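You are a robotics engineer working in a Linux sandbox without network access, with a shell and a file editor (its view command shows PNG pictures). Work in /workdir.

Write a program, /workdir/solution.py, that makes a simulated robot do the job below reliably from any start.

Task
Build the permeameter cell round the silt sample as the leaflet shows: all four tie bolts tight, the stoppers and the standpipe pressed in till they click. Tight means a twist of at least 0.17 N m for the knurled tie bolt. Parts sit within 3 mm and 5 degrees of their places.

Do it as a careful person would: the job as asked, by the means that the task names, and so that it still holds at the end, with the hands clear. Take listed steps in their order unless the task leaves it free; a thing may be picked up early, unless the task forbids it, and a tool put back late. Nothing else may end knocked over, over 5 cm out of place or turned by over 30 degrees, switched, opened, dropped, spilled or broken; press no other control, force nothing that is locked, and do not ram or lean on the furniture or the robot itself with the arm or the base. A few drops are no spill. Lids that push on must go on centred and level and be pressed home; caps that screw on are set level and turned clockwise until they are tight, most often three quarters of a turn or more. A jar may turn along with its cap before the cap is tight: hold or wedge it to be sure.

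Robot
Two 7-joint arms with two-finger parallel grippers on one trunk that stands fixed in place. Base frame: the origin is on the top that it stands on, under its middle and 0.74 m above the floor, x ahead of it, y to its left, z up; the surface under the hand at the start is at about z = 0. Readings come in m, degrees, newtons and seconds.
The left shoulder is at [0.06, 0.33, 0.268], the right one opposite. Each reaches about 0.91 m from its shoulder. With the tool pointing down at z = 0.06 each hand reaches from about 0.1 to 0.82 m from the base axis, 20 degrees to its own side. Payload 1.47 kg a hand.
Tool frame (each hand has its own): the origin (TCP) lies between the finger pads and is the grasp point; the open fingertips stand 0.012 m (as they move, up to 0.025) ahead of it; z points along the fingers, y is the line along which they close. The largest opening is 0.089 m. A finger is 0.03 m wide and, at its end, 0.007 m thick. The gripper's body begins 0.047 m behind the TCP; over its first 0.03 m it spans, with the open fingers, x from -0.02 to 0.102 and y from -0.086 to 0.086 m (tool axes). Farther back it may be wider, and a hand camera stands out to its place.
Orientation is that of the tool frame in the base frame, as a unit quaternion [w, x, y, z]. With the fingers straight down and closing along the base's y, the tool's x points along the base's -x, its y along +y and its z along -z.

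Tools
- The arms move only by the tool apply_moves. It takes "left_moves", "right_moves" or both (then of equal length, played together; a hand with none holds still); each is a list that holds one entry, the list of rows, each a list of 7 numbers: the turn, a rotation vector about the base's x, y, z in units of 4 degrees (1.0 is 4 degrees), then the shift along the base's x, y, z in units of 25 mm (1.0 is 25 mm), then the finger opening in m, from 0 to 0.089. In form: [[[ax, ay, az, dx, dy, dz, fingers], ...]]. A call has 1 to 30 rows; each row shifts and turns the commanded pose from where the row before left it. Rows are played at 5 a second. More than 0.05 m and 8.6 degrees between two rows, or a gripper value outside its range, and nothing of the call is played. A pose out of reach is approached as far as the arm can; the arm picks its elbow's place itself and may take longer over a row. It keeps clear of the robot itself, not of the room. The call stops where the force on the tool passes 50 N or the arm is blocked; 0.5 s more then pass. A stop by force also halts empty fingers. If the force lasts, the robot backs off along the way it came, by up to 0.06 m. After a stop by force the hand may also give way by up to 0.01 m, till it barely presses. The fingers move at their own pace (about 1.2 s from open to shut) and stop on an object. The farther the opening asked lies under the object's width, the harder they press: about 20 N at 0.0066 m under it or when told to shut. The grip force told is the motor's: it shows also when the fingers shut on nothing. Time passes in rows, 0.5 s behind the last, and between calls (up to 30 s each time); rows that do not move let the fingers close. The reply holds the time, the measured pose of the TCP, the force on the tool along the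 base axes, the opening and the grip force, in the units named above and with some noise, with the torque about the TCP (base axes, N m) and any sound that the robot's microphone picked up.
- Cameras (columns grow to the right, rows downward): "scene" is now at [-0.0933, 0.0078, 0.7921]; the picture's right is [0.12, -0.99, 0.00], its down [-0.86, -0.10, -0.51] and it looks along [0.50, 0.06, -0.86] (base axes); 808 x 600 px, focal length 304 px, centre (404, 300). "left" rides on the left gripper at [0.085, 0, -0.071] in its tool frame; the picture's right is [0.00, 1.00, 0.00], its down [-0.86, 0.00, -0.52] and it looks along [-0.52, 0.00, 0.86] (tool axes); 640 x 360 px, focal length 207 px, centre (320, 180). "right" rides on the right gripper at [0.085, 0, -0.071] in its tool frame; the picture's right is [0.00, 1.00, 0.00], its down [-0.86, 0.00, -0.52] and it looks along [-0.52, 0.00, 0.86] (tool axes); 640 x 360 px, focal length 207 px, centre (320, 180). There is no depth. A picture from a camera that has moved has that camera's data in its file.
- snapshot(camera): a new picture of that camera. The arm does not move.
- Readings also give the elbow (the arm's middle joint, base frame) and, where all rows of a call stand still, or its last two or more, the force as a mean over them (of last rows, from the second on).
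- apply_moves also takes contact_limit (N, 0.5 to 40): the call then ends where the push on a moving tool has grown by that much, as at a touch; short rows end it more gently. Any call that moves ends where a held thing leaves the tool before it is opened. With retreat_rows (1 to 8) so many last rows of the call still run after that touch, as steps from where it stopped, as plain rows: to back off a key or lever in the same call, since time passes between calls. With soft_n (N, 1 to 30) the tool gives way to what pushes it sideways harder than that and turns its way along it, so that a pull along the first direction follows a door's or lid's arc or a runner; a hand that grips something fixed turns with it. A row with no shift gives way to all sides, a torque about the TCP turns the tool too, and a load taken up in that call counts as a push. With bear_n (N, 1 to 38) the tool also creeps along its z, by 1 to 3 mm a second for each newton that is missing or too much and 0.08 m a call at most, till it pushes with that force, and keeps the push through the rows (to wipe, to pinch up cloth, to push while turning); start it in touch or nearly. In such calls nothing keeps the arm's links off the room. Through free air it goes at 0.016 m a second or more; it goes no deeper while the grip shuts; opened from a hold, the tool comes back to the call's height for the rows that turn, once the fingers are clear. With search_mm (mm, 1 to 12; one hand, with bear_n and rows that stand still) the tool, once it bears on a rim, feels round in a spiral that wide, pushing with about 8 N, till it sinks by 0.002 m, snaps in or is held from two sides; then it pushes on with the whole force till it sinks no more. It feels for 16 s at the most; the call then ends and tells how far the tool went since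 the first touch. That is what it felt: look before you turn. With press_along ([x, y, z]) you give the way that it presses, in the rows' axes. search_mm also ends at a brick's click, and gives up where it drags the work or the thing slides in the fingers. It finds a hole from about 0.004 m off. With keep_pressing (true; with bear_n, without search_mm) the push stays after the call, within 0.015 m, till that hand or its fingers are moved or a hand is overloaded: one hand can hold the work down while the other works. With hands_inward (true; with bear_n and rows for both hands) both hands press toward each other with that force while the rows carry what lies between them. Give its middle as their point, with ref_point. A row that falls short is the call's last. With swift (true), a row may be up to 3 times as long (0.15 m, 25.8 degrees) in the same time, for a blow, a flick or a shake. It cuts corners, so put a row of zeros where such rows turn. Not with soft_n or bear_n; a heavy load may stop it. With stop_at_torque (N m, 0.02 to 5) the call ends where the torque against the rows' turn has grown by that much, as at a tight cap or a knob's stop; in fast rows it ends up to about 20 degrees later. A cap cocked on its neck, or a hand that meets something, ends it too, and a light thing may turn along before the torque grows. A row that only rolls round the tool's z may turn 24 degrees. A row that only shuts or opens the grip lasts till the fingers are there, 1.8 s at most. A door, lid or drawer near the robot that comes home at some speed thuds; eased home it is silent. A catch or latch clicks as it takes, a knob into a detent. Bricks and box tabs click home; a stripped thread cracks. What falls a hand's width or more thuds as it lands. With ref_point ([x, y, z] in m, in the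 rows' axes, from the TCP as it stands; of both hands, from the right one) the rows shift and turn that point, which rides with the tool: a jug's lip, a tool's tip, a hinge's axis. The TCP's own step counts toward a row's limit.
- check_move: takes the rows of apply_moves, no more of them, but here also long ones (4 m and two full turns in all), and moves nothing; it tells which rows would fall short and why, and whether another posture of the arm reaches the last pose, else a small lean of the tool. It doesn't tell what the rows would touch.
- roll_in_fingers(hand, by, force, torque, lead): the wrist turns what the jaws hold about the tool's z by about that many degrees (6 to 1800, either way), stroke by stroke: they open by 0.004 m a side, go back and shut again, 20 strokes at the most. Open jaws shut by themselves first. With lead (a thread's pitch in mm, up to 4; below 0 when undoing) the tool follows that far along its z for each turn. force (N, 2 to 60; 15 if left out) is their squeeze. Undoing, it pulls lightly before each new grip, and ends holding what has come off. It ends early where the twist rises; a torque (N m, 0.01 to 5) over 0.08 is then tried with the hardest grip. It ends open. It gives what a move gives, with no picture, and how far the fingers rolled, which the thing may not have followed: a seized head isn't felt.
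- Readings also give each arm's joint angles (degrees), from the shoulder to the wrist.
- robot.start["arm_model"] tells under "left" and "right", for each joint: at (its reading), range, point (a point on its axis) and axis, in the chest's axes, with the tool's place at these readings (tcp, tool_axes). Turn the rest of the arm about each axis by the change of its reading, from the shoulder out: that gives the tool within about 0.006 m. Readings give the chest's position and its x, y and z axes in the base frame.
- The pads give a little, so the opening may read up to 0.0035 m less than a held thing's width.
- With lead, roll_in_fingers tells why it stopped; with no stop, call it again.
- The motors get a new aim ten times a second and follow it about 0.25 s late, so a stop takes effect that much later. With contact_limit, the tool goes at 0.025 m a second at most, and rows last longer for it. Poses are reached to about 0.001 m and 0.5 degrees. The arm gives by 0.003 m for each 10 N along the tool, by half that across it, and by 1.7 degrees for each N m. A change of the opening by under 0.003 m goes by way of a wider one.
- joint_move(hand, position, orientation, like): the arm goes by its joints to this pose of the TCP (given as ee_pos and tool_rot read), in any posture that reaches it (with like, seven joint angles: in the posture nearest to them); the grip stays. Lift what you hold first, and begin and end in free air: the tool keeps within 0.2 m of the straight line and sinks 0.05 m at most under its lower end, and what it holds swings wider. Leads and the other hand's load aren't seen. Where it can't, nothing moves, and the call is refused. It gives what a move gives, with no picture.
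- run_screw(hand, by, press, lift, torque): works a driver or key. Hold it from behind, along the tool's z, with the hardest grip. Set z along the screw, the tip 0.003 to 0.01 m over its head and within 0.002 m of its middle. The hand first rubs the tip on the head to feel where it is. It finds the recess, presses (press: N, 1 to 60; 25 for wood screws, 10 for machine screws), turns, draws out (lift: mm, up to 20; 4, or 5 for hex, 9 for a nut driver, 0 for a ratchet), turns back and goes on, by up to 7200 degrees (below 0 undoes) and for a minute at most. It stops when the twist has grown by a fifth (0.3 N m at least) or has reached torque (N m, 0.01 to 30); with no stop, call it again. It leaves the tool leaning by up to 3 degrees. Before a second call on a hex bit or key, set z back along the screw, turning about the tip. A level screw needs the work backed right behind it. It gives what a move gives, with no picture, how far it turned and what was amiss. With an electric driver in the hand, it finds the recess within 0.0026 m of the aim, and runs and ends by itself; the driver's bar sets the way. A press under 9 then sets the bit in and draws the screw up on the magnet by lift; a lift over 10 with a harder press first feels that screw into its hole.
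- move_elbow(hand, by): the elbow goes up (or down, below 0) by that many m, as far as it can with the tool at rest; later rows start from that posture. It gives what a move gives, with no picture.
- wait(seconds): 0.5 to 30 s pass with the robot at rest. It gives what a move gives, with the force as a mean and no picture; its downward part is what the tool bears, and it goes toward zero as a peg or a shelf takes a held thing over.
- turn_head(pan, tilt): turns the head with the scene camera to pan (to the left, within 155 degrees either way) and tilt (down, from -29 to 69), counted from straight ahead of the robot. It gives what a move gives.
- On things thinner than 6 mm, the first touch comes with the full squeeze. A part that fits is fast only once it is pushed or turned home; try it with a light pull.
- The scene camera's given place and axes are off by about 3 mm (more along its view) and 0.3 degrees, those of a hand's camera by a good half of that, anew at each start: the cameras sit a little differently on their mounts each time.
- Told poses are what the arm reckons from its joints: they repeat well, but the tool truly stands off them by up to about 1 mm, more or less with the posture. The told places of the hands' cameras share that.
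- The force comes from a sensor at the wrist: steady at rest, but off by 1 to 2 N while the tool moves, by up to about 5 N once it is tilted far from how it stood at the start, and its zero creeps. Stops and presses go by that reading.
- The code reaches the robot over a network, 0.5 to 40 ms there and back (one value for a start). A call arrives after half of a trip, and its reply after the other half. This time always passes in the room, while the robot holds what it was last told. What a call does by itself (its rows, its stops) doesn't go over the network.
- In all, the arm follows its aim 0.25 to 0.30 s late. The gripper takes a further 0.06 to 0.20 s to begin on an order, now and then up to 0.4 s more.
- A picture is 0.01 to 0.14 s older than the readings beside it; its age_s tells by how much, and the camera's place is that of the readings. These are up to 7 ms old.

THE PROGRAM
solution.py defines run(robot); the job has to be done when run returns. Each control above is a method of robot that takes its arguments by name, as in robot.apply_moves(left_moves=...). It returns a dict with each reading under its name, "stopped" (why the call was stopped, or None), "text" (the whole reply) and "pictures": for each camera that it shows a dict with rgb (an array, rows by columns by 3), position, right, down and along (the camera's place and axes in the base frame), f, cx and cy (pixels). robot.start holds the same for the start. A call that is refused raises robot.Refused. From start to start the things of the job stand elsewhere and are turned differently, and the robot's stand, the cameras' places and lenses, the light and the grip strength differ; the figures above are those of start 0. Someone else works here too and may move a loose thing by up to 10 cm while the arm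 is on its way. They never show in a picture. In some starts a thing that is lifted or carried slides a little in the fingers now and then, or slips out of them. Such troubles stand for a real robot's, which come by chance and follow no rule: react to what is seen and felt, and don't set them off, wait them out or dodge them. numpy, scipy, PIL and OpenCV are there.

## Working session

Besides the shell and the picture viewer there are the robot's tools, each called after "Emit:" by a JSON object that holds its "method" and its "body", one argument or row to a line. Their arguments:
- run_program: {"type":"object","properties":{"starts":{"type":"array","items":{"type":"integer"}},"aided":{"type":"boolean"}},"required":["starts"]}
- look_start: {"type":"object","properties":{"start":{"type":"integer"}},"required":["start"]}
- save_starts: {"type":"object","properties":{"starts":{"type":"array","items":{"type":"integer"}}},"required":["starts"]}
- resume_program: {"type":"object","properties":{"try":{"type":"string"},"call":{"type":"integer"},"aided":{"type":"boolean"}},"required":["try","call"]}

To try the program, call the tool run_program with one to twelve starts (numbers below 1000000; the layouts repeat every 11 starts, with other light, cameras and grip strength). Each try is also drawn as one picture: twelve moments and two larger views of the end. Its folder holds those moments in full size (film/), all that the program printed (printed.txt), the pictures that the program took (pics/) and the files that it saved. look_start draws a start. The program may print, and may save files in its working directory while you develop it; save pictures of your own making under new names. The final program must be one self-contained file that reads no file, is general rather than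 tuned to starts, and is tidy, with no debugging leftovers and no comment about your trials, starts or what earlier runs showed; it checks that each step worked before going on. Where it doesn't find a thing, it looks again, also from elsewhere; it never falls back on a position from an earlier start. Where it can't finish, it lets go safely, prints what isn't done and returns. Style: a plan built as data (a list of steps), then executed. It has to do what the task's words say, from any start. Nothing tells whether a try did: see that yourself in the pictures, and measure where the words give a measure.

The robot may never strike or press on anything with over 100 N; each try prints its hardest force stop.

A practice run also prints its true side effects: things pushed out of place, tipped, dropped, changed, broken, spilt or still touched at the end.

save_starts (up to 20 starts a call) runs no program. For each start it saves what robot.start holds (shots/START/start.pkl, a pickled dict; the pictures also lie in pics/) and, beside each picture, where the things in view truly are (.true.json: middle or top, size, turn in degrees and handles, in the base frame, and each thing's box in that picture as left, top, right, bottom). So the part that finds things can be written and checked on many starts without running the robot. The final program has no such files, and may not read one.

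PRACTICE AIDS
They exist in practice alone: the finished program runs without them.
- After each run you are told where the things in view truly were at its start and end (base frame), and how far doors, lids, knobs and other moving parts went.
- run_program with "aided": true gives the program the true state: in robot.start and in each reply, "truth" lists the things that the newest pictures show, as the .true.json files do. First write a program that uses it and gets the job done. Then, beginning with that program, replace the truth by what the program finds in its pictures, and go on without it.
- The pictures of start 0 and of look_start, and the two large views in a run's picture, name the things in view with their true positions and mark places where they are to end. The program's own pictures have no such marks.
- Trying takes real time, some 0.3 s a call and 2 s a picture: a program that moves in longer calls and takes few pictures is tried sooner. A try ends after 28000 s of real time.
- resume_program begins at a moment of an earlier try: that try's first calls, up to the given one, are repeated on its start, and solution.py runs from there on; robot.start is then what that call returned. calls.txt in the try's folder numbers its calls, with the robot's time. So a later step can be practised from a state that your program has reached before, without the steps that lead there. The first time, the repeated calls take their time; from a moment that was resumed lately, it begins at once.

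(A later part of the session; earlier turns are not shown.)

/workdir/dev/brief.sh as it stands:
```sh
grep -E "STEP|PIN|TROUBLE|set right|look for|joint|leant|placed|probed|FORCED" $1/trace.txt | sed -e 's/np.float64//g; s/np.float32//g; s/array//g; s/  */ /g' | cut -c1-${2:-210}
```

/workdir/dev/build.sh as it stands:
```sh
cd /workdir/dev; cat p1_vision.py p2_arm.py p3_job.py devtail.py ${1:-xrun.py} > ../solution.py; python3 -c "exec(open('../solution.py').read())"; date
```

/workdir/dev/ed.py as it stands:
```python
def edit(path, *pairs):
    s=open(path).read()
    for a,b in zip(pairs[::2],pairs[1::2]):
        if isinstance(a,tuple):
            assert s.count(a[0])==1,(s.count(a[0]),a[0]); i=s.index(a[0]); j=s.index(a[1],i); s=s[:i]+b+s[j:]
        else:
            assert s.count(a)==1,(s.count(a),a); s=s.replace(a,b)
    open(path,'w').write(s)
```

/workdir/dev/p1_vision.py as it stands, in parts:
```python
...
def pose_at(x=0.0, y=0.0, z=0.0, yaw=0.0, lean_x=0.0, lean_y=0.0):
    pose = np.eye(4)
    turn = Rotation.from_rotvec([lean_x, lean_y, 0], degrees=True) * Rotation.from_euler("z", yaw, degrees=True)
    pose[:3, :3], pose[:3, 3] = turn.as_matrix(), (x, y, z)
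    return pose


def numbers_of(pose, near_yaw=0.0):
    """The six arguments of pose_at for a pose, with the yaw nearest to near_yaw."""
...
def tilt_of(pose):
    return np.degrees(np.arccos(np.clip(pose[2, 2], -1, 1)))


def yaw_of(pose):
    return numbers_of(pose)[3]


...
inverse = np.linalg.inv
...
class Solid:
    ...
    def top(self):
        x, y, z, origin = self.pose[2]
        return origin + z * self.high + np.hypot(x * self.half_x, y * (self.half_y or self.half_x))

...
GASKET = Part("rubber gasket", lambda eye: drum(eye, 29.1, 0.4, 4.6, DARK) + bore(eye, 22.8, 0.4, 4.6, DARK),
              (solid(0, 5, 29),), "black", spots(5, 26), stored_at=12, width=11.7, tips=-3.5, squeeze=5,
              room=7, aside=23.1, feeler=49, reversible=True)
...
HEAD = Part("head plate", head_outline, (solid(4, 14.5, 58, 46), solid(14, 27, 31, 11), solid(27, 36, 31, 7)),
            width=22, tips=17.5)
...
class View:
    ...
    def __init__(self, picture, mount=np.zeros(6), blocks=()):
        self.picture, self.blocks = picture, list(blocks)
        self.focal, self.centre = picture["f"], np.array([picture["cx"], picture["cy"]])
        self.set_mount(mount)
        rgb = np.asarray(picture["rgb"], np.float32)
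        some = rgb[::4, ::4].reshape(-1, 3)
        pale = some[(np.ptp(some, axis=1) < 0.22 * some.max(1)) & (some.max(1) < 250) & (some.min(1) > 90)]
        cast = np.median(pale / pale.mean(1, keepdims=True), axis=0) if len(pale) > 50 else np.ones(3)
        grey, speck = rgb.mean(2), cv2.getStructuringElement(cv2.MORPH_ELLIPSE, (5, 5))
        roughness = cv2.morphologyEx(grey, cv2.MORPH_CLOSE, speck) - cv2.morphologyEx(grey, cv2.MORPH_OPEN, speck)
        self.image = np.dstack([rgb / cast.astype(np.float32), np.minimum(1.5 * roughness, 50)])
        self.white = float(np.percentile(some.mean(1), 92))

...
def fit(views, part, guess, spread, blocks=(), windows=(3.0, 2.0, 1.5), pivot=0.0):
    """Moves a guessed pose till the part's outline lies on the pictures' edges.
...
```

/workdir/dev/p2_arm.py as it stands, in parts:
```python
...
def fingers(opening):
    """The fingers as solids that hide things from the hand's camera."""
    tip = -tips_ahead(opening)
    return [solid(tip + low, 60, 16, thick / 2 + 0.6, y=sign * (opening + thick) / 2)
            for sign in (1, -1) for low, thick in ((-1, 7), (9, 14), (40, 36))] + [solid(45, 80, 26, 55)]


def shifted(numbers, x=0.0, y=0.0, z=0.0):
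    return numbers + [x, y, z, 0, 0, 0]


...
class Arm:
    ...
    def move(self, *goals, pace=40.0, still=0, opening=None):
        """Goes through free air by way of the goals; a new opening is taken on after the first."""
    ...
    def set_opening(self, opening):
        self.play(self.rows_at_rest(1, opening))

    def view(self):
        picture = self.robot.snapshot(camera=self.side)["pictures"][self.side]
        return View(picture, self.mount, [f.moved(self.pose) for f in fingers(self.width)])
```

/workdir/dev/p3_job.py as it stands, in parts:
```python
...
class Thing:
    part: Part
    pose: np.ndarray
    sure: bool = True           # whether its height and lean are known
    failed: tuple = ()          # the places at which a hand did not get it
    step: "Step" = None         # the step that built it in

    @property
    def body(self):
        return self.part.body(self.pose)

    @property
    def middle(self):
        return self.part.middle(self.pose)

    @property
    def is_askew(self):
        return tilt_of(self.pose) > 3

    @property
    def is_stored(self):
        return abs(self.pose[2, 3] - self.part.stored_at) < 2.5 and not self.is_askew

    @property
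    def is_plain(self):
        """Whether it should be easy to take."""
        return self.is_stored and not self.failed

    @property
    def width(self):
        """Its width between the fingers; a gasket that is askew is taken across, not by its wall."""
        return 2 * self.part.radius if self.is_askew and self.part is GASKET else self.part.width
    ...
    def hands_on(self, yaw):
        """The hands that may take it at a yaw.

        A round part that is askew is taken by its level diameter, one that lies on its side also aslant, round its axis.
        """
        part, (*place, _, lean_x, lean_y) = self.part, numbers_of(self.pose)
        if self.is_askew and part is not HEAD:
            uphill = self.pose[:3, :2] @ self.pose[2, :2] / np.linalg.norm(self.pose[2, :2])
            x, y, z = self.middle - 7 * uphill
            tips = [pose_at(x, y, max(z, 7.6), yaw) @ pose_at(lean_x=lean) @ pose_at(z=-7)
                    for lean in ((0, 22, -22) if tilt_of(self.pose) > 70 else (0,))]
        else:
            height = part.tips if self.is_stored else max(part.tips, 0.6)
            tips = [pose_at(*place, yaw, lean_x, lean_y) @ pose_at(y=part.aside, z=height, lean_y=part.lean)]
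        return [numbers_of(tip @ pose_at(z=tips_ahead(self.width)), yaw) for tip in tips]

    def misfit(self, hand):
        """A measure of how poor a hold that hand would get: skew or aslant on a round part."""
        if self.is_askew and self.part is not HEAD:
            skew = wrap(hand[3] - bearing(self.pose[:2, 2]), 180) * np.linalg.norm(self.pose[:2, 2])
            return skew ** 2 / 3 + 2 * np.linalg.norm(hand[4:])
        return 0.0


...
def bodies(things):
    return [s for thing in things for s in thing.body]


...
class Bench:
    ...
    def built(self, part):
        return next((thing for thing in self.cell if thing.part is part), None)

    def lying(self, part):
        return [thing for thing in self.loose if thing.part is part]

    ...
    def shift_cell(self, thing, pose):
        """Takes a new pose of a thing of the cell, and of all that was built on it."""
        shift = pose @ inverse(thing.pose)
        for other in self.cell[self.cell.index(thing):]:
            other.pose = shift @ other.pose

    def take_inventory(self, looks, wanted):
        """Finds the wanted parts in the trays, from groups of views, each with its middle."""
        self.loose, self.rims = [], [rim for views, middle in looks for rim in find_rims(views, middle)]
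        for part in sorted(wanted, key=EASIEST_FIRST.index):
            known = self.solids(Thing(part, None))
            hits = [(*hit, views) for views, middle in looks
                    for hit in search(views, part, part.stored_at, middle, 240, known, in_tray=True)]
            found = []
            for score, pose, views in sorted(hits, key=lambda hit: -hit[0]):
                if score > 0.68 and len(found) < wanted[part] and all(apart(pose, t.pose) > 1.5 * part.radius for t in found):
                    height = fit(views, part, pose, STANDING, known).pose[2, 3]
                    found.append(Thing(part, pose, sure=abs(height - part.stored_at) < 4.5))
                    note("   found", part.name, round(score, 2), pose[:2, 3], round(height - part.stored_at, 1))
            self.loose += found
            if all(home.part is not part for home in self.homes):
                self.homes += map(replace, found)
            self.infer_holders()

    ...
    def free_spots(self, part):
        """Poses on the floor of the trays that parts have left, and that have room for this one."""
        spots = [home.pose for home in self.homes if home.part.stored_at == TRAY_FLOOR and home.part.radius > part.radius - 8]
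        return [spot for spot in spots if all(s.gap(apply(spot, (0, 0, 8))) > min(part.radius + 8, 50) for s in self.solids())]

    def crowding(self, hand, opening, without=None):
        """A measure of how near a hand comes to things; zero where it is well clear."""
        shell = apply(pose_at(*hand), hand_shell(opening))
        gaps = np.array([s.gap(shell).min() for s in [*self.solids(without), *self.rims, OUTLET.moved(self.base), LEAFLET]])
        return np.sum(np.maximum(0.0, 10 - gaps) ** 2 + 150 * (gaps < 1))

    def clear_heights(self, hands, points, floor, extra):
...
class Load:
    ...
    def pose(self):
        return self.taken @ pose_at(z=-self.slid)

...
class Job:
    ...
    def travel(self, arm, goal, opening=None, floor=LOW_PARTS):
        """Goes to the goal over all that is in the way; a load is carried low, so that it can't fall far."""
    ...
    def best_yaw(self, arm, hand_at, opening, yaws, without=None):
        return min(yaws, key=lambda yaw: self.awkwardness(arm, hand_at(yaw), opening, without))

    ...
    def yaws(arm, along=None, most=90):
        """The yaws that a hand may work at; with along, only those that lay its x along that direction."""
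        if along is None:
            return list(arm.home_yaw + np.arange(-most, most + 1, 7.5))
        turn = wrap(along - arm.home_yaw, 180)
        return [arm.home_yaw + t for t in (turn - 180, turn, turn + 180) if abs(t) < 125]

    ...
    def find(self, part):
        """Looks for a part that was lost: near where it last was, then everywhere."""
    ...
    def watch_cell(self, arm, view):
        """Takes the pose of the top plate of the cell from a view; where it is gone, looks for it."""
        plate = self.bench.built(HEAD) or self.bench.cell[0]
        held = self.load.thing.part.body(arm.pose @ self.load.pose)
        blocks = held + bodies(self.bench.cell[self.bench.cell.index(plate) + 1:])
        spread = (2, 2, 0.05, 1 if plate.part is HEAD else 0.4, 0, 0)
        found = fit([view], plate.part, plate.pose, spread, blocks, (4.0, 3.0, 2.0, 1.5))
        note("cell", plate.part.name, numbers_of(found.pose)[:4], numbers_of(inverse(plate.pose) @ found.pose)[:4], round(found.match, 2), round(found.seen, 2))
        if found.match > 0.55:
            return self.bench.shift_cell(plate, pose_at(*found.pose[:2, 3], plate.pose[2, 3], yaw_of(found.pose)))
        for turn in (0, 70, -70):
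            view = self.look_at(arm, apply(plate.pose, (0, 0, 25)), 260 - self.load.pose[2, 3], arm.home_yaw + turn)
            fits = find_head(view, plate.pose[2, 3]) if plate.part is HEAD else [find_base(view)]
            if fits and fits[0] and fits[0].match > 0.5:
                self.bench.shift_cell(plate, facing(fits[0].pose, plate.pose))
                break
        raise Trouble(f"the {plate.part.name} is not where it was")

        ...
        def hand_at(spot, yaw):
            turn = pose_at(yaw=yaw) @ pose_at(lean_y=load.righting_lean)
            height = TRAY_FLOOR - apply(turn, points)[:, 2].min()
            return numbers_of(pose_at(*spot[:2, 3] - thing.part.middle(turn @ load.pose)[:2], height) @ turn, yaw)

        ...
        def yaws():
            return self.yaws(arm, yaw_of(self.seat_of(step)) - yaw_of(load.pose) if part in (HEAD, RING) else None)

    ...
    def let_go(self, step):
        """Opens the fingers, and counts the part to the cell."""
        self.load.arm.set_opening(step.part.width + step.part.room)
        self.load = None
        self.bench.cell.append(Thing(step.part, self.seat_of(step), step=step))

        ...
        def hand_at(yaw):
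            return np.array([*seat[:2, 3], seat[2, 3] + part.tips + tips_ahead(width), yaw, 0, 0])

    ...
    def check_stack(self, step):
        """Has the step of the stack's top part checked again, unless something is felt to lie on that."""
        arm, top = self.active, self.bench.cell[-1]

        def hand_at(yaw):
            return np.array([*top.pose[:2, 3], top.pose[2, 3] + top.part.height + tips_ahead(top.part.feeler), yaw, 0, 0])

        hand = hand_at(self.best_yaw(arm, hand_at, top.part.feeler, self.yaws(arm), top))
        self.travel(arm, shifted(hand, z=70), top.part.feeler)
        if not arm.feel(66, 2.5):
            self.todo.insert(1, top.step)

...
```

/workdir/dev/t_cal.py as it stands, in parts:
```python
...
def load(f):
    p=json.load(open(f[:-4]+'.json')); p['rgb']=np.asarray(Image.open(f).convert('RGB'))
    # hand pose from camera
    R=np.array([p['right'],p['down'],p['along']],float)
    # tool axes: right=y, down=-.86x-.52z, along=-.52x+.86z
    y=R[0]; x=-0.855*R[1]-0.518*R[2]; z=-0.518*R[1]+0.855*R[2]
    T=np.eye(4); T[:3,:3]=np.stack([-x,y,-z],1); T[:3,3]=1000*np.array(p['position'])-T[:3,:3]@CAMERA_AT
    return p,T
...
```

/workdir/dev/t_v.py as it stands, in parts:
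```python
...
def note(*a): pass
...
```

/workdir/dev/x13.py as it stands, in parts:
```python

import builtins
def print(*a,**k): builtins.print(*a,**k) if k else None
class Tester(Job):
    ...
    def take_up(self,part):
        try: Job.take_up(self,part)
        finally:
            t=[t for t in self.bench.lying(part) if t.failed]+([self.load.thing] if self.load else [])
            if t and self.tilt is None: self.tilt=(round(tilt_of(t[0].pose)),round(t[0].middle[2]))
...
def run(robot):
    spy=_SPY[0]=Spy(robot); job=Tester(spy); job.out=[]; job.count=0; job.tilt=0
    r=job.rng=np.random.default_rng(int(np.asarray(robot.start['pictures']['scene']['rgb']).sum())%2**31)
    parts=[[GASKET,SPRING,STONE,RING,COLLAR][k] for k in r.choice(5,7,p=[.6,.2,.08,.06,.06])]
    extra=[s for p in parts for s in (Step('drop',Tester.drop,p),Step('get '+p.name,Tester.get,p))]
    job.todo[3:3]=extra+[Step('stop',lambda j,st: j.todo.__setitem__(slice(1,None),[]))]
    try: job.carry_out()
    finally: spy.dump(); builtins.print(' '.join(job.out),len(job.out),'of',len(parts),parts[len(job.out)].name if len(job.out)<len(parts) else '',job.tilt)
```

Emit:
{"method": "run_program", "body": {
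  "starts": [3030,3029,3032,3036],
  "aided": true
}}

```text
start 3030: the program ran to its end; ended at 1707 s after 788 calls; force stops 0; side effects: none; picture: runs/034_start3030/film.png
truly, at the start (base frame, m): permeameter base middle [0.473, 0.179, 0.017], turned 102.0 degrees; porous stone middle [0.577, -0.027, 0.011], turned 91.0 degrees; rubber gasket middle [0.499, -0.028, 0.015], turned 91.0 degrees; sample ring middle [0.417, -0.029, 0.032], turned 91.0 degrees; porous stone middle [0.578, -0.131, 0.011], turned 91.0 degrees; rubber gasket middle [0.5, -0.132, 0.015], turned 91.0 degrees; cell spring middle [0.418, -0.133, 0.021], turned 91.0 degrees; cell collar middle [0.339, -0.082, 0.026], turned 91.0 degrees; cell head plate middle [0.567, 0.419, 0.023], turned 91.0 degrees; bolt bush middle [0.478, 0.336, 0.013], turned 91.0 degrees; bolt bush middle [0.477, 0.39, 0.013], turned 91.0 degrees; bolt bush middle [0.476, 0.444, 0.013], turned 91.0 degrees; bolt bush middle [0.475, 0.498, 0.013], turned 91.0 degrees; knurled tie bolt middle [0.344, 0.334, 0.078], turned 91.0 degrees; knurled tie bolt middle [0.343, 0.388, 0.078], turned 91.0 degrees; knurled tie bolt middle [0.342, 0.442, 0.078], turned 91.0 degrees
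truly, at the end (base frame, m): permeameter base middle [0.476, 0.18, 0.017], turned 105.0 degrees; porous stone middle [0.478, 0.17, 0.028], turned -6.0 degrees; rubber gasket middle [0.482, 0.084, 0.018], turned -5.0 degrees; sample ring middle [0.418, -0.029, 0.032], turned -118.0 degrees; porous stone middle [0.578, -0.131, 0.011], turned 91.0 degrees; rubber gasket middle [0.478, 0.171, 0.028], turned -139.0 degrees; cell spring middle [0.418, -0.133, 0.021], turned 90.0 degrees; cell collar middle [0.339, -0.082, 0.026], turned 91.0 degrees; cell head plate middle [0.567, 0.419, 0.023], turned 91.0 degrees; bolt bush middle [0.478, 0.336, 0.013], turned 91.0 degrees; bolt bush middle [0.477, 0.39, 0.013], turned 91.0 degrees; bolt bush middle [0.476, 0.444, 0.013], turned 91.0 degrees; bolt bush middle [0.475, 0.498, 0.013], turned 91.0 degrees; knurled tie bolt middle [0.344, 0.334, 0.078], turned 91.0 degrees; knurled tie bolt middle [0.343, 0.388, 0.078], turned 91.0 degrees; knurled tie bolt middle [0.342, 0.442, 0.078], turned 91.0 degrees
gasket(29, 15):7 ring(89, 26):0 gasket(30, 16):3 3 of 7 rubber gasket (30, 16)

start 3029: the program ran to its end; ended at 726 s after 383 calls; force stops 0; side effects: none; picture: runs/034_start3029/film.png
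truly, at the start (base frame, m): permeameter base middle [0.405, -0.064, 0.017], turned 85.0 degrees; porous stone middle [0.588, -0.244, 0.011], turned 91.0 degrees; rubber gasket middle [0.51, -0.246, 0.015], turned 91.0 degrees; sample ring middle [0.428, -0.248, 0.032], turned 91.0 degrees; porous stone middle [0.591, -0.348, 0.011], turned 91.0 degrees; rubber gasket middle [0.513, -0.35, 0.015], turned 91.0 degrees; cell spring middle [0.431, -0.352, 0.021], turned 91.0 degrees; cell collar middle [0.352, -0.302, 0.026], turned 91.0 degrees; cell head plate middle [0.585, 0.193, 0.023], turned 90.0 degrees; bolt bush middle [0.495, 0.112, 0.013], turned 90.0 degrees; bolt bush middle [0.495, 0.166, 0.013], turned 90.0 degrees; bolt bush middle [0.494, 0.22, 0.013], turned 90.0 degrees; bolt bush middle [0.494, 0.274, 0.013], turned 90.0 degrees; knurled tie bolt middle [0.361, 0.111, 0.078], turned 90.0 degrees; knurled tie bolt middle [0.361, 0.165, 0.078], turned 90.0 degrees; knurled tie bolt middle [0.36, 0.219, 0.078], turned 90.0 degrees
truly, at the end (base frame, m): permeameter base middle [0.405, -0.064, 0.017], turned 85.0 degrees; porous stone middle [0.404, -0.075, 0.028], turned 147.0 degrees; rubber gasket middle [0.39, -0.155, 0.02], turned 9.0 degrees; sample ring middle [0.434, -0.246, 0.032], turned 95.0 degrees; porous stone middle [0.602, -0.336, 0.011], turned 95.0 degrees; rubber gasket middle [0.388, -0.202, 0.011], turned 28.0 degrees; cell spring middle [0.443, -0.35, 0.021], turned 48.0 degrees; cell collar middle [0.36, -0.305, 0.026], turned 95.0 degrees; cell head plate middle [0.585, 0.193, 0.023], turned 90.0 degrees; bolt bush middle [0.495, 0.112, 0.013], turned 90.0 degrees; bolt bush middle [0.495, 0.166, 0.013], turned 90.0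 degrees; bolt bush middle [0.494, 0.22, 0.013], turned 90.0 degrees; bolt bush middle [0.494, 0.274, 0.013], turned 90.0 degrees; knurled tie bolt middle [0.361, 0.111, 0.078], turned 90.0 degrees; knurled tie bolt middle [0.361, 0.165, 0.078], turned 90.0 degrees; knurled tie bolt middle [0.36, 0.219, 0.078], turned 90.0 degrees
gasket(40, 19):3 spring(0, 17):0 2 of 7 rubber gasket (38, 18)

start 3032: the program crashed; ended at 280 s after 149 calls; force stops 0; side effects: cell gasket1 is still touched; picture: runs/034_start3032/film.png
truly, at the start (base frame, m): permeameter base middle [0.428, -0.027, 0.017], turned 72.0 degrees; porous stone middle [0.588, -0.284, 0.011], turned 86.0 degrees; rubber gasket middle [0.51, -0.278, 0.015], turned 86.0 degrees; sample ring middle [0.428, -0.273, 0.032], turned 86.0 degrees; porous stone middle [0.581, -0.387, 0.011], turned 86.0 degrees; rubber gasket middle [0.503, -0.382, 0.015], turned 86.0 degrees; cell spring middle [0.421, -0.376, 0.021], turned 86.0 degrees; cell collar middle [0.347, -0.319, 0.026], turned 86.0 degrees; cell head plate middle [0.571, 0.245, 0.023], turned 86.0 degrees; bolt bush middle [0.475, 0.171, 0.013], turned 86.0 degrees; bolt bush middle [0.479, 0.225, 0.013], turned 86.0 degrees; bolt bush middle [0.483, 0.278, 0.013], turned 86.0 degrees; bolt bush middle [0.487, 0.332, 0.013], turned 86.0 degrees; knurled tie bolt middle [0.341, 0.181, 0.078], turned 86.0 degrees; knurled tie bolt middle [0.345, 0.235, 0.078], turned 86.0 degrees; knurled tie bolt middle [0.35, 0.289, 0.078], turned 86.0 degrees
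truly, at the end (base frame, m): permeameter base middle [0.428, -0.027, 0.017], turned 72.0 degrees; porous stone middle [0.424, -0.037, 0.028], turned 139.0 degrees; rubber gasket middle [0.391, -0.116, 0.018], turned 7.0 degrees; sample ring middle [0.428, -0.273, 0.032], turned 86.0 degrees; porous stone middle [0.581, -0.387, 0.011], turned 86.0 degrees; rubber gasket middle [0.502, -0.381, 0.039], turned 84.0 degrees; cell spring middle [0.588, -0.283, 0.021], turned 160.0 degrees; cell collar middle [0.347, -0.319, 0.026], turned 86.0 degrees; cell head plate middle [0.571, 0.245, 0.023], turned 86.0 degrees; bolt bush middle [0.475, 0.171, 0.013], turned 86.0 degrees; bolt bush middle [0.479, 0.225, 0.013], turned 86.0 degrees; bolt bush middle [0.483, 0.278, 0.013], turned 86.0 degrees; bolt bush middle [0.487, 0.332, 0.013], turned 86.0 degrees; knurled tie bolt middle [0.341, 0.181, 0.078], turned 86.0 degrees; knurled tie bolt middle [0.345, 0.235, 0.078], turned 86.0 degrees; knurled tie bolt middle [0.35, 0.289, 0.078], turned 86.0 degrees
spring(0, 17):0 gasket(33, 17):3 2 of 7 rubber gasket (33, 17)
Traceback (most recent call last):
  File "solution.py", line 1913, in run
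    try: job.carry_out()
         ~~~~~~~~~~~~~^^
  File "solution.py", line 1799, in carry_out
    self.work_off()
    ~~~~~~~~~~~~~^^
  File "solution.py", line 1790, in work_off
    step.action(self, step)
    ~~~~~~~~~~~^^^^^^^^^^^^
  File "solution.py", line 1900, in get
    self.fetch(step.part); self.out.append(f'{step.part.name.split()[-1]}{self.tilt}:{self.count}'); note('GOT',self.out[-1]); self.put_down()
                                                                                                                               ~~~~~~~~~~~~~^^
  File "solution.py", line 1903, in put_down
    spot=min(self.bench.free_spots(part),key=lambda s:apart(s,load.thing.pose)); yaw=arm.home_yaw
ValueError: min() iterable argument is empty

start 3036: the program ran to its end; ended at 731 s after 343 calls; force stops 0; side effects: none; picture: runs/034_start3036/film.png
truly, at the start (base frame, m): permeameter base middle [0.477, -0.078, 0.017], turned 107.0 degrees; porous stone middle [0.592, -0.291, 0.011], turned 85.0 degrees; rubber gasket middle [0.514, -0.285, 0.015], turned 85.0 degrees; sample ring middle [0.433, -0.278, 0.032], turned 85.0 degrees; porous stone middle [0.584, -0.395, 0.011], turned 85.0 degrees; rubber gasket middle [0.506, -0.389, 0.015], turned 85.0 degrees; cell spring middle [0.424, -0.382, 0.021], turned 85.0 degrees; cell collar middle [0.351, -0.324, 0.026], turned 85.0 degrees; cell head plate middle [0.583, 0.177, 0.023], turned 90.0 degrees; bolt bush middle [0.493, 0.096, 0.013], turned 90.0 degrees; bolt bush middle [0.493, 0.15, 0.013], turned 90.0 degrees; bolt bush middle [0.493, 0.204, 0.013], turned 90.0 degrees; bolt bush middle [0.493, 0.258, 0.013], turned 90.0 degrees; knurled tie bolt middle [0.359, 0.097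, 0.078], turned 90.0 degrees; knurled tie bolt middle [0.359, 0.151, 0.078], turned 90.0 degrees; knurled tie bolt middle [0.359, 0.205, 0.078], turned 90.0 degrees
truly, at the end (base frame, m): permeameter base middle [0.473, -0.081, 0.017], turned 103.0 degrees; porous stone middle [0.476, -0.091, 0.028], turned 15.0 degrees; rubber gasket middle [0.531, -0.16, 0.018], turned 81.0 degrees; sample ring middle [0.433, -0.278, 0.032], turned 85.0 degrees; porous stone middle [0.584, -0.395, 0.011], turned 85.0 degrees; rubber gasket middle [0.506, -0.389, 0.015], turned 85.0 degrees; cell spring middle [0.424, -0.382, 0.021], turned 85.0 degrees; cell collar middle [0.351, -0.324, 0.026], turned 85.0 degrees; cell head plate middle [0.583, 0.177, 0.023], turned 90.0 degrees; bolt bush middle [0.493, 0.096, 0.013], turned 90.0 degrees; bolt bush middle [0.493, 0.15, 0.013], turned 90.0 degrees; bolt bush middle [0.493, 0.204, 0.013], turned 90.0 degrees; bolt bush middle [0.493, 0.258, 0.013], turned 90.0 degrees; knurled tie bolt middle [0.359, 0.097, 0.078], turned 90.0 degrees; knurled tie bolt middle [0.359, 0.151, 0.078], turned 90.0 degrees; knurled tie bolt middle [0.359, 0.205, 0.078], turned 90.0 degrees
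 0 of 7 rubber gasket (37, 18)
```

```bash
cd /workdir/runs; awk '/FORCED DROP/{p=1} p' 034_start3036/trace.txt | grep -vE "snap|joint|apply [0-9]+  \[.*g 0\.[0-9] $|look for" | sed 's/np.float32//g; s/array//g; s/np.float64//g; s/.contact_limit.: 4//' | cut -c1-175 | head -48
```

```text
   # FORCED DROP rubber gasket [ 531.87 -152.51    0.  ]
   # STEP get rubber gasket
   # pinned rubber gasket [((0.88), ([ 541.85, -147.7 ,   18.48]), 37), ((0.88), ([ 541.86, -147.7 ,   18.49]), 37), ((0.87), ([ 541.46, -147.38,   18.07]), 35)]
   # levelled [(0.49634764), (0.8842058)] 12 [ 542.81 -148.86   20.48] 36.9887678173193
82 t164 r apply 8 {} [545.3, -151.2, 28.9, 150.0, 0.1, 0.1] F [-0.5, 0.4, -0.4] Tz 0.01 w 75.7 g 0.0 
83 t166 r apply 1  [547.1, -149.4, 30.1, 149.9, 0.2, -0.3] F [3.7, 3.8, 0.9] Tz -0.11 w 56.4 g 10.0 
   # taken [  6.84   0.71 -13.59 141.5  -12.6  -34.83] 56.4 shown 0.0
84 t167 r apply 3  [546.5, -152.7, 39.2, 149.6, -0.1, 0.0] F [-0.2, 0.3, 0.4] Tz 0.03 w 52.4 g 0.4 stopped in row 3 (right hand): the held thing left the tool; the comma
   # TROUBLE the right hand did not arrive (stopped in row 3 (right hand): the held thing left the tool; the commanded pose is now the measured one)
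86 t171 r apply 1  [552.2, -152.0, 42.7, 149.3, 0.1, -1.0] F [9.9, 1.1, 1.1] Tz -0.11 w 22.0 g 12.0 
   # STEP check the stack
90 t180 r apply 14 {'contact_limit': 2.5} [478.4, -88.5, 62.3, 187.6, -0.2, 0.1] F [-0.4, 0.3, -0.1] Tz 0.01 w 30.4 g 0.2 
   # STEP lay the lower stone
   # placed porous stone [-2.17  4.31  0.    0.  ] 0.96 0.95
94 t185 r apply 4 {'contact_limit': 2.5} [478.6, -87.8, 58.4, 187.6, -0.2, 0.1] F [-0.4, 0.3, 0.6] Tz 0.0 w 30.4 g 0.1 stopped in row 4 (right hand): the force on the tool cha
   # probed porous stone True -0.3
97 t192 r apply 5 {} [478.5, -89.6, 47.2, 119.9, -0.2, -0.0] F [-0.6, 0.3, -0.1] Tz 0.01 w 56.4 g 0.1 
98 t193 r apply 1  [477.4, -89.5, 48.1, 119.7, -0.2, 0.1] F [-4.9, -1.8, 4.5] Tz -0.03 w 46.0 g 4.5 
99 t194 r apply 5  [476.9, -89.6, 48.3, 119.7, -0.1, 0.2] F [-2.5, -0.4, 1.4] Tz -0.01 w 44.9 g 1.5 stopped in row 5 (right hand): the held thing left the tool; the comma
   # TROUBLE the right hand did not arrive (stopped in row 5 (right hand): the held thing left the tool; the commanded pose is now the measured one)
100 t195 r apply 4  [476.9, -89.7, 48.3, 119.7, -0.1, 0.2] F [-2.7, -0.6, 1.0] Tz -0.01 w 44.9 g 1.6 
   # STEP lay the lower stone
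   # placed porous stone [-1.82  3.14 -0.    0.  ] 0.98 1.0
105 t202 r apply 4 {'contact_limit': 2.5} [479.1, -88.0, 58.5, 119.9, -0.1, 0.2] F [-0.4, 0.4, 0.6] Tz 0.01 w 30.4 g 0.0 stopped in row 4 (right hand): the force on the tool c
   # probed porous stone True -0.2
108 t209 r apply 5 {} [478.6, -88.9, 47.1, 195.1, 0.1, 0.1] F [-0.4, 0.5, -0.5] Tz 0.01 w 56.4 g 0.0 
109 t210 r apply 1  [479.2, -89.7, 48.3, 194.9, -0.0, 0.1] F [0.0, -1.3, 2.7] Tz 0.02 w 44.9 g 1.5 
110 t212 r apply 5  [478.4, -89.0, 48.5, 195.1, -0.1, 0.1] F [-0.3, 0.0, 2.8] Tz 0.02 w 44.5 g 1.2 
   # placed porous stone [-1.04  3.67 -0.    0.  ] 0.95 1.0
115 t218 r apply 4 {'contact_limit': 2.5} [478.6, -88.6, 58.4, 195.1, -0.1, 0.1] F [-0.6, 0.4, 0.8] Tz 0.02 w 29.6 g 0.1 stopped in row 4 (right hand): the force on the tool c
   # probed porous stone True -0.3
118 t225 r apply 5 {} [478.5, -88.7, 46.8, 120.0, -0.1, -0.2] F [-0.1, 0.5, 0.2] Tz 0.02 w 55.6 g 0.1 
119 t226 r apply 1  [477.4, -89.9, 48.1, 119.9, -0.2, 0.1] F [-4.7, -1.5, 4.5] Tz 0.0 w 46.0 g 4.3 
120 t228 r apply 5  [476.9, -90.4, 48.3, 119.9, -0.2, 0.1] F [-1.7, -0.1, 0.9] Tz 0.02 w 44.9 g 1.0 stopped in row 4 (right hand): the held thing left the tool; the comma
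   # TROUBLE the right hand did not arrive (stopped in row 4 (right hand): the held thing left the tool; the commanded pose is now the measured one)
   # STEP lay the lower stone
   # placed porous stone [-1.69  3.3  -0.    0.  ] 0.94 1.0
126 t235 r apply 4 {'contact_limit': 2.5} [479.1, -89.0, 58.5, 119.9, -0.2, 0.1] F [-0.1, 0.5, 0.7] Tz 0.02 w 29.6 g 0.3 stopped in row 4 (right hand): the force on the tool c
   # probed porous stone True -0.2
129 t242 r apply 5 {} [478.8, -88.9, 46.9, 194.9, -0.0, 0.1] F [0.1, 0.3, -0.3] Tz 0.01 w 56.4 g 0.0 
   # placed porous stone [-1.17  3.06 -0.    0.  ] 0.9 1.0
136 t252 r apply 4 {'contact_limit': 2.5} [478.5, -88.8, 58.4, 194.8, -0.1, 0.1] F [-0.5, 0.2, 0.7] Tz 0.03 w 29.6 g 0.1 stopped in row 4 (right hand): the force on the tool c
   # probed porous stone True -0.3
139 t258 r apply 5 {} [478.4, -88.2, 47.0, 120.1, 0.1, -0.2] F [-0.6, 0.7, 1.1] Tz 0.0 w 55.6 g 0.1 
140 t260 r apply 1  [476.7, -89.8, 48.6, 120.0, 0.0, 0.3] F [-1.9, -0.2, 1.6] Tz 0.03 w 44.5 g 0.5 stopped in row 1 (right hand): the held thing left the tool; the comma
   # placed porous stone [-1.62  3.43 -0.    0.  ] 0.96 1.0
146 t269 r apply 4 {'contact_limit': 2.5} [478.8, -88.1, 58.7, 120.0, 0.0, 0.3] F [-0.4, 0.2, 0.9] Tz 0.01 w 30.0 g 0.2 stopped in row 4 (right hand): the force on the tool ch
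   # probed porous stone True 0.0
```

```bash
cd /workdir/dev; python3 - <<'E'
from ed import edit
edit('p3_job.py',
('''    @property
    def width(self):
        """Its width between the fingers; a gasket''', '''    @property
    def opening(self):'''),
'''    @property
    def is_taken_across(self):
        """Whether a hand takes it by its level diameter as it lies, instead of leaning as it does."""
        return self.part is not HEAD and tilt_of(self.pose) > (55 if self.part is GASKET else 3)

    @property
    def width(self):
        """Its width between the fingers."""
        return self.part.width + 2 * self.part.aside * self.is_taken_across

''',
('''        """The hands that may take it at a yaw.
''','''        part, (*place'''),
'''        """The hands that may take it at a yaw; one that lies on its side also aslant, round its axis."""
''',
"        if self.is_askew and part is not HEAD:\n            uphill","        if self.is_taken_across:\n            uphill",
"else max(part.tips, 0.6)\n","else max(part.tips, -1.5 if self.is_askew else 0.6)\n",
"        if self.is_askew and self.part is not HEAD:\n            skew","        if self.is_taken_across:\n            skew",
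"        return np.sum(np.maximum(0.0, 10 - gaps) ** 2 + 150 * (gaps < 1))\n",
"        return np.sum(np.maximum(0.0, 10 - gaps) ** 2 + 150 * (gaps < 1)) + 20 * min(0.0, shell[:, 2].min()) ** 2\n",
"self.load.arm.set_opening(step.part.width + step.part.room)","self.load.arm.set_opening(self.load.thing.width + step.part.room)",
'''    def take_inventory(self, looks, wanted):''',
'''    @property
    def plate(self):
        """The uppermost plate of the cell."""
        return self.built(HEAD) or self.cell[0]

    def sight_cell(self, view, blocks=()):
        """Takes the pose of the cell's plate from a view; returns whether it shows about where it was."""
        plate = self.plate
        blocks = [*blocks, *bodies(self.cell[self.cell.index(plate) + 1:])]
        spread = (2, 2, 0.05, 1 if plate.part is HEAD else 0.4, 0, 0)
        found = fit([view], plate.part, plate.pose, spread, blocks, (4.0, 3.0, 2.0, 1.5))
        note("cell", plate.part.name, numbers_of(found.pose)[:4], numbers_of(inverse(plate.pose) @ found.pose)[:4], round(found.match, 2), round(found.seen, 2))
        if found.match > 0.55:
            self.shift_cell(plate, pose_at(*found.pose[:2, 3], plate.pose[2, 3], yaw_of(found.pose)))
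        return found.match > 0.55

    def take_inventory(self, looks, wanted):''',
('''        """Takes the pose of the top plate of the cell from a view; where it is gone, looks for it."""''','''        for turn in (0, 70, -70):'''),
'''        """Takes the pose of the cell from a view past the load; where it is gone, looks for it."""
        plate = self.bench.plate
        if self.bench.sight_cell(view, self.load.thing.part.body(arm.pose @ self.load.pose)):
            return
''',
'''        hand = hand_at(self.best_yaw(arm, hand_at, top.part.feeler, self.yaws(arm), top))
        self.travel(arm, shifted(hand, z=70), top.part.feeler)
''','''        yaw = self.best_yaw(arm, hand_at, top.part.feeler, self.yaws(arm), top)
        self.travel(arm, shifted(hand_at(yaw), z=70), top.part.feeler)
        self.bench.sight_cell(arm.view())
        arm.move(shifted(hand_at(yaw), z=70))
''',
)
edit('x13.py',
"        try: Job.take_up(self,part)\n        finally:\n",
"""        self.find(part); hid=[t for t in self.bench.lying(part) if part is GASKET and t.is_stored and self.tilt!=0 and self.had]
        if len(hid)==len(self.bench.lying(part)): hid=[]
        for t in hid: t.part=replace(GASKET)
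        try: Job.take_up(self,part); self.had|=part is GASKET
        finally:
            for t in hid: t.part=GASKET
""",
"job.out=[];","job.out=[]; job.had=False;",
"spot=min(self.bench.free_spots(part),key","spot=min(self.bench.free_spots(part) or [load.thing.pose],key")
E
sed -i 's/^import builtins/import builtins\nTRIES=7/' x13.py; sh build.sh x13.py; grep -n "def check_stack" -A3 x13.py; sed -i '/def check_stack(self,step): pass/d' x13.py; sh build.sh x13.py
```

```text
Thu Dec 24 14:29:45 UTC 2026
8:    def check_stack(self,step): pass
9-    def recover(self,step):
10-        self.count+=1; Job.recover(self,step)
11-    def take_up(self,part):
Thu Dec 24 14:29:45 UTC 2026
```

Emit:
{"method": "run_program", "body": {
  "starts": [3030,3029,3032,3036],
  "aided": true
}}

```text
start 3030: the program ran to its end; ended at 1211 s after 594 calls; force stops 0; side effects: none; picture: runs/035_start3030/film.png
truly, at the start (base frame, m): permeameter base middle [0.473, 0.179, 0.017], turned 102.0 degrees; porous stone middle [0.577, -0.027, 0.011], turned 91.0 degrees; rubber gasket middle [0.499, -0.028, 0.015], turned 91.0 degrees; sample ring middle [0.417, -0.029, 0.032], turned 91.0 degrees; porous stone middle [0.578, -0.131, 0.011], turned 91.0 degrees; rubber gasket middle [0.5, -0.132, 0.015], turned 91.0 degrees; cell spring middle [0.418, -0.133, 0.021], turned 91.0 degrees; cell collar middle [0.339, -0.082, 0.026], turned 91.0 degrees; cell head plate middle [0.567, 0.419, 0.023], turned 91.0 degrees; bolt bush middle [0.478, 0.336, 0.013], turned 91.0 degrees; bolt bush middle [0.477, 0.39, 0.013], turned 91.0 degrees; bolt bush middle [0.476, 0.444, 0.013], turned 91.0 degrees; bolt bush middle [0.475, 0.498, 0.013], turned 91.0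 degrees; knurled tie bolt middle [0.344, 0.334, 0.078], turned 91.0 degrees; knurled tie bolt middle [0.343, 0.388, 0.078], turned 91.0 degrees; knurled tie bolt middle [0.342, 0.442, 0.078], turned 91.0 degrees
truly, at the end (base frame, m): permeameter base middle [0.473, 0.179, 0.017], turned 102.0 degrees; porous stone middle [0.475, 0.169, 0.028], turned 172.0 degrees; rubber gasket middle [0.493, -0.046, 0.011], turned -8.0 degrees; sample ring middle [0.419, -0.029, 0.032], turned 139.0 degrees; porous stone middle [0.578, -0.13, 0.011], turned 162.0 degrees; rubber gasket middle [0.582, -0.029, 0.007], turned 130.0 degrees; cell spring middle [0.419, -0.136, 0.021], turned 90.0 degrees; cell collar middle [0.34, -0.081, 0.026], turned -36.0 degrees; cell head plate middle [0.567, 0.419, 0.023], turned 91.0 degrees; bolt bush middle [0.478, 0.336, 0.013], turned 91.0 degrees; bolt bush middle [0.477, 0.39, 0.013], turned 91.0 degrees; bolt bush middle [0.476, 0.444, 0.013], turned 91.0 degrees; bolt bush middle [0.475, 0.498, 0.013], turned 91.0 degrees; knurled tie bolt middle [0.344, 0.334, 0.078], turned 91.0 degrees; knurled tie bolt middle [0.343, 0.388, 0.078], turned 91.0 degrees; knurled tie bolt middle [0.342, 0.442, 0.078], turned 91.0 degrees
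gasket(29, 15):6 ring(90, 26):0 gasket(42, 20):0 gasket(6, 21):0 collar(38, 34):0 ring(90, 30):0 stone(52, 20):0 7 of 7  (52, 20)

start 3029: the program ran to its end; ended at 1220 s after 555 calls; force stops 0; side effects: none; picture: runs/035_start3029/film.png
truly, at the start (base frame, m): permeameter base middle [0.405, -0.064, 0.017], turned 85.0 degrees; porous stone middle [0.588, -0.244, 0.011], turned 91.0 degrees; rubber gasket middle [0.51, -0.246, 0.015], turned 91.0 degrees; sample ring middle [0.428, -0.248, 0.032], turned 91.0 degrees; porous stone middle [0.591, -0.348, 0.011], turned 91.0 degrees; rubber gasket middle [0.513, -0.35, 0.015], turned 91.0 degrees; cell spring middle [0.431, -0.352, 0.021], turned 91.0 degrees; cell collar middle [0.352, -0.302, 0.026], turned 91.0 degrees; cell head plate middle [0.585, 0.193, 0.023], turned 90.0 degrees; bolt bush middle [0.495, 0.112, 0.013], turned 90.0 degrees; bolt bush middle [0.495, 0.166, 0.013], turned 90.0 degrees; bolt bush middle [0.494, 0.22, 0.013], turned 90.0 degrees; bolt bush middle [0.494, 0.274, 0.013], turned 90.0 degrees; knurled tie bolt middle [0.361, 0.111, 0.078], turned 90.0 degrees; knurled tie bolt middle [0.361, 0.165, 0.078], turned 90.0 degrees; knurled tie bolt middle [0.36, 0.219, 0.078], turned 90.0 degrees
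truly, at the end (base frame, m): permeameter base middle [0.405, -0.064, 0.017], turned 85.0 degrees; porous stone middle [0.404, -0.075, 0.028], turned 147.0 degrees; rubber gasket middle [0.588, -0.244, 0.007], turned 96.0 degrees; sample ring middle [0.428, -0.248, 0.032], turned 91.0 degrees; porous stone middle [0.591, -0.348, 0.011], turned 91.0 degrees; rubber gasket middle [0.513, -0.35, 0.015], turned 91.0 degrees; cell spring middle [0.277, -0.123, 0.017], turned -179.0 degrees; cell collar middle [0.352, -0.302, 0.026], turned 91.0 degrees; cell head plate middle [0.585, 0.193, 0.023], turned 90.0 degrees; bolt bush middle [0.495, 0.112, 0.013], turned 90.0 degrees; bolt bush middle [0.495, 0.166, 0.013], turned 90.0 degrees; bolt bush middle [0.494, 0.22, 0.013], turned 90.0 degrees; knurled tie bolt middle [0.361, 0.111, 0.078], turned 90.0 degrees; knurled tie bolt middle [0.361, 0.165, 0.078], turned 90.0 degrees; knurled tie bolt middle [0.36, 0.219, 0.078], turned 90.0 degrees; knurled tie bolt middle [0.36, 0.273, 0.078], turned 90.0 degrees
gasket(0, 23):0 1 of 7 cell spring (41, 35)

start 3032: the program ran to its end; ended at 291 s after 152 calls; force stops 0; side effects: none; picture: runs/035_start3032/film.png
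truly, at the start (base frame, m): permeameter base middle [0.428, -0.027, 0.017], turned 72.0 degrees; porous stone middle [0.588, -0.284, 0.011], turned 86.0 degrees; rubber gasket middle [0.51, -0.278, 0.015], turned 86.0 degrees; sample ring middle [0.428, -0.273, 0.032], turned 86.0 degrees; porous stone middle [0.581, -0.387, 0.011], turned 86.0 degrees; rubber gasket middle [0.503, -0.382, 0.015], turned 86.0 degrees; cell spring middle [0.421, -0.376, 0.021], turned 86.0 degrees; cell collar middle [0.347, -0.319, 0.026], turned 86.0 degrees; cell head plate middle [0.571, 0.245, 0.023], turned 86.0 degrees; bolt bush middle [0.475, 0.171, 0.013], turned 86.0 degrees; bolt bush middle [0.479, 0.225, 0.013], turned 86.0 degrees; bolt bush middle [0.483, 0.278, 0.013], turned 86.0 degrees; bolt bush middle [0.487, 0.332, 0.013], turned 86.0 degrees; knurled tie bolt middle [0.341, 0.181, 0.078], turned 86.0 degrees; knurled tie bolt middle [0.345, 0.235, 0.078], turned 86.0 degrees; knurled tie bolt middle [0.35, 0.289, 0.078], turned 86.0 degrees
truly, at the end (base frame, m): permeameter base middle [0.428, -0.027, 0.017], turned 72.0 degrees; porous stone middle [0.425, -0.036, 0.028], turned 139.0 degrees; rubber gasket middle [0.382, -0.121, 0.015], turned -5.0 degrees; sample ring middle [0.428, -0.273, 0.032], turned 86.0 degrees; porous stone middle [0.581, -0.387, 0.011], turned 86.0 degrees; rubber gasket middle [0.503, -0.382, 0.015], turned 86.0 degrees; cell spring middle [0.589, -0.283, 0.021], turned 171.0 degrees; cell collar middle [0.347, -0.319, 0.026], turned 86.0 degrees; cell head plate middle [0.571, 0.245, 0.023], turned 86.0 degrees; bolt bush middle [0.475, 0.171, 0.013], turned 86.0 degrees; bolt bush middle [0.479, 0.225, 0.013], turned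 86.0 degrees; bolt bush middle [0.483, 0.278, 0.013], turned 86.0 degrees; bolt bush middle [0.487, 0.332, 0.013], turned 86.0 degrees; knurled tie bolt middle [0.341, 0.181, 0.078], turned 86.0 degrees; knurled tie bolt middle [0.345, 0.235, 0.078], turned 86.0 degrees; knurled tie bolt middle [0.35, 0.289, 0.078], turned 86.0 degrees
spring(30, 23):0 1 of 7 rubber gasket (26, 14)

start 3036: the program ran to its end; ended at 1077 s after 511 calls; force stops 0; side effects: none; picture: runs/035_start3036/film.png
truly, at the start (base frame, m): permeameter base middle [0.477, -0.078, 0.017], turned 107.0 degrees; porous stone middle [0.592, -0.291, 0.011], turned 85.0 degrees; rubber gasket middle [0.514, -0.285, 0.015], turned 85.0 degrees; sample ring middle [0.433, -0.278, 0.032], turned 85.0 degrees; porous stone middle [0.584, -0.395, 0.011], turned 85.0 degrees; rubber gasket middle [0.506, -0.389, 0.015], turned 85.0 degrees; cell spring middle [0.424, -0.382, 0.021], turned 85.0 degrees; cell collar middle [0.351, -0.324, 0.026], turned 85.0 degrees; cell head plate middle [0.583, 0.177, 0.023], turned 90.0 degrees; bolt bush middle [0.493, 0.096, 0.013], turned 90.0 degrees; bolt bush middle [0.493, 0.15, 0.013], turned 90.0 degrees; bolt bush middle [0.493, 0.204, 0.013], turned 90.0 degrees; bolt bush middle [0.493, 0.258, 0.013], turned 90.0 degrees; knurled tie bolt middle [0.359, 0.097, 0.078], turned 90.0 degrees; knurled tie bolt middle [0.359, 0.151, 0.078], turned 90.0 degrees; knurled tie bolt middle [0.359, 0.205, 0.078], turned 90.0 degrees
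truly, at the end (base frame, m): permeameter base middle [0.477, -0.078, 0.017], turned 107.0 degrees; porous stone middle [0.48, -0.089, 0.028], turned 18.0 degrees; rubber gasket middle [0.551, -0.115, 0.022], turned 39.0 degrees; sample ring middle [0.433, -0.278, 0.032], turned 85.0 degrees; porous stone middle [0.584, -0.396, 0.011], turned 109.0 degrees; rubber gasket middle [0.506, -0.389, 0.015], turned 85.0 degrees; cell spring middle [0.425, -0.382, 0.021], turned 85.0 degrees; cell collar middle [0.351, -0.324, 0.026], turned 85.0 degrees; cell head plate middle [0.583, 0.177, 0.023], turned 90.0 degrees; bolt bush middle [0.493, 0.096, 0.013], turned 90.0 degrees; bolt bush middle [0.493, 0.15, 0.013], turned 90.0 degrees; bolt bush middle [0.493, 0.204, 0.013], turned 90.0 degrees; bolt bush middle [0.493, 0.258, 0.013], turned 90.0 degrees; knurled tie bolt middle [0.359, 0.097, 0.078], turned 90.0 degrees; knurled tie bolt middle [0.359, 0.151, 0.078], turned 90.0 degrees; knurled tie bolt middle [0.359, 0.205, 0.078], turned 90.0 degrees
gasket(36, 18):2 gasket(43, 21):0 gasket(26, 14):0 gasket(42, 20):0 gasket(41, 20):2 stone(0, 6):0 6 of 7 rubber gasket (46, 21)
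```

```bash
cd /workdir/dev; wc -l p1_vision.py p2_arm.py p3_job.py; ls /workdir/runs | tail -20; cat final.sh; cat brief.sh
```

```text
  722 p1_vision.py
  189 p2_arm.py
  949 p3_job.py
 1860 total
031_start3019
031_start3020
032_start3018
032_start3019
032_start3021
032_start3022
032_start3023
032_start3025
033_start3029
033_start3030
033_start3032
033_start3036
034_start3029
034_start3030
034_start3032
034_start3036
035_start3029
035_start3030
035_start3032
035_start3036
cd /workdir/dev; cat p1_vision.py p2_arm.py p3_job.py | grep -v '^ *note(' > ../solution.py; python3 -c "exec(open('../solution.py').read())"; grep -n 'note' ../solution.py; wc ../solution.py; date
grep -E "STEP|PIN|TROUBLE|set right|look for|joint|leant|placed|probed|FORCED" $1/trace.txt | sed -e 's/np.float64//g; s/np.float32//g; s/array//g; s/  */ /g' | cut -c1-${2:-210}
```

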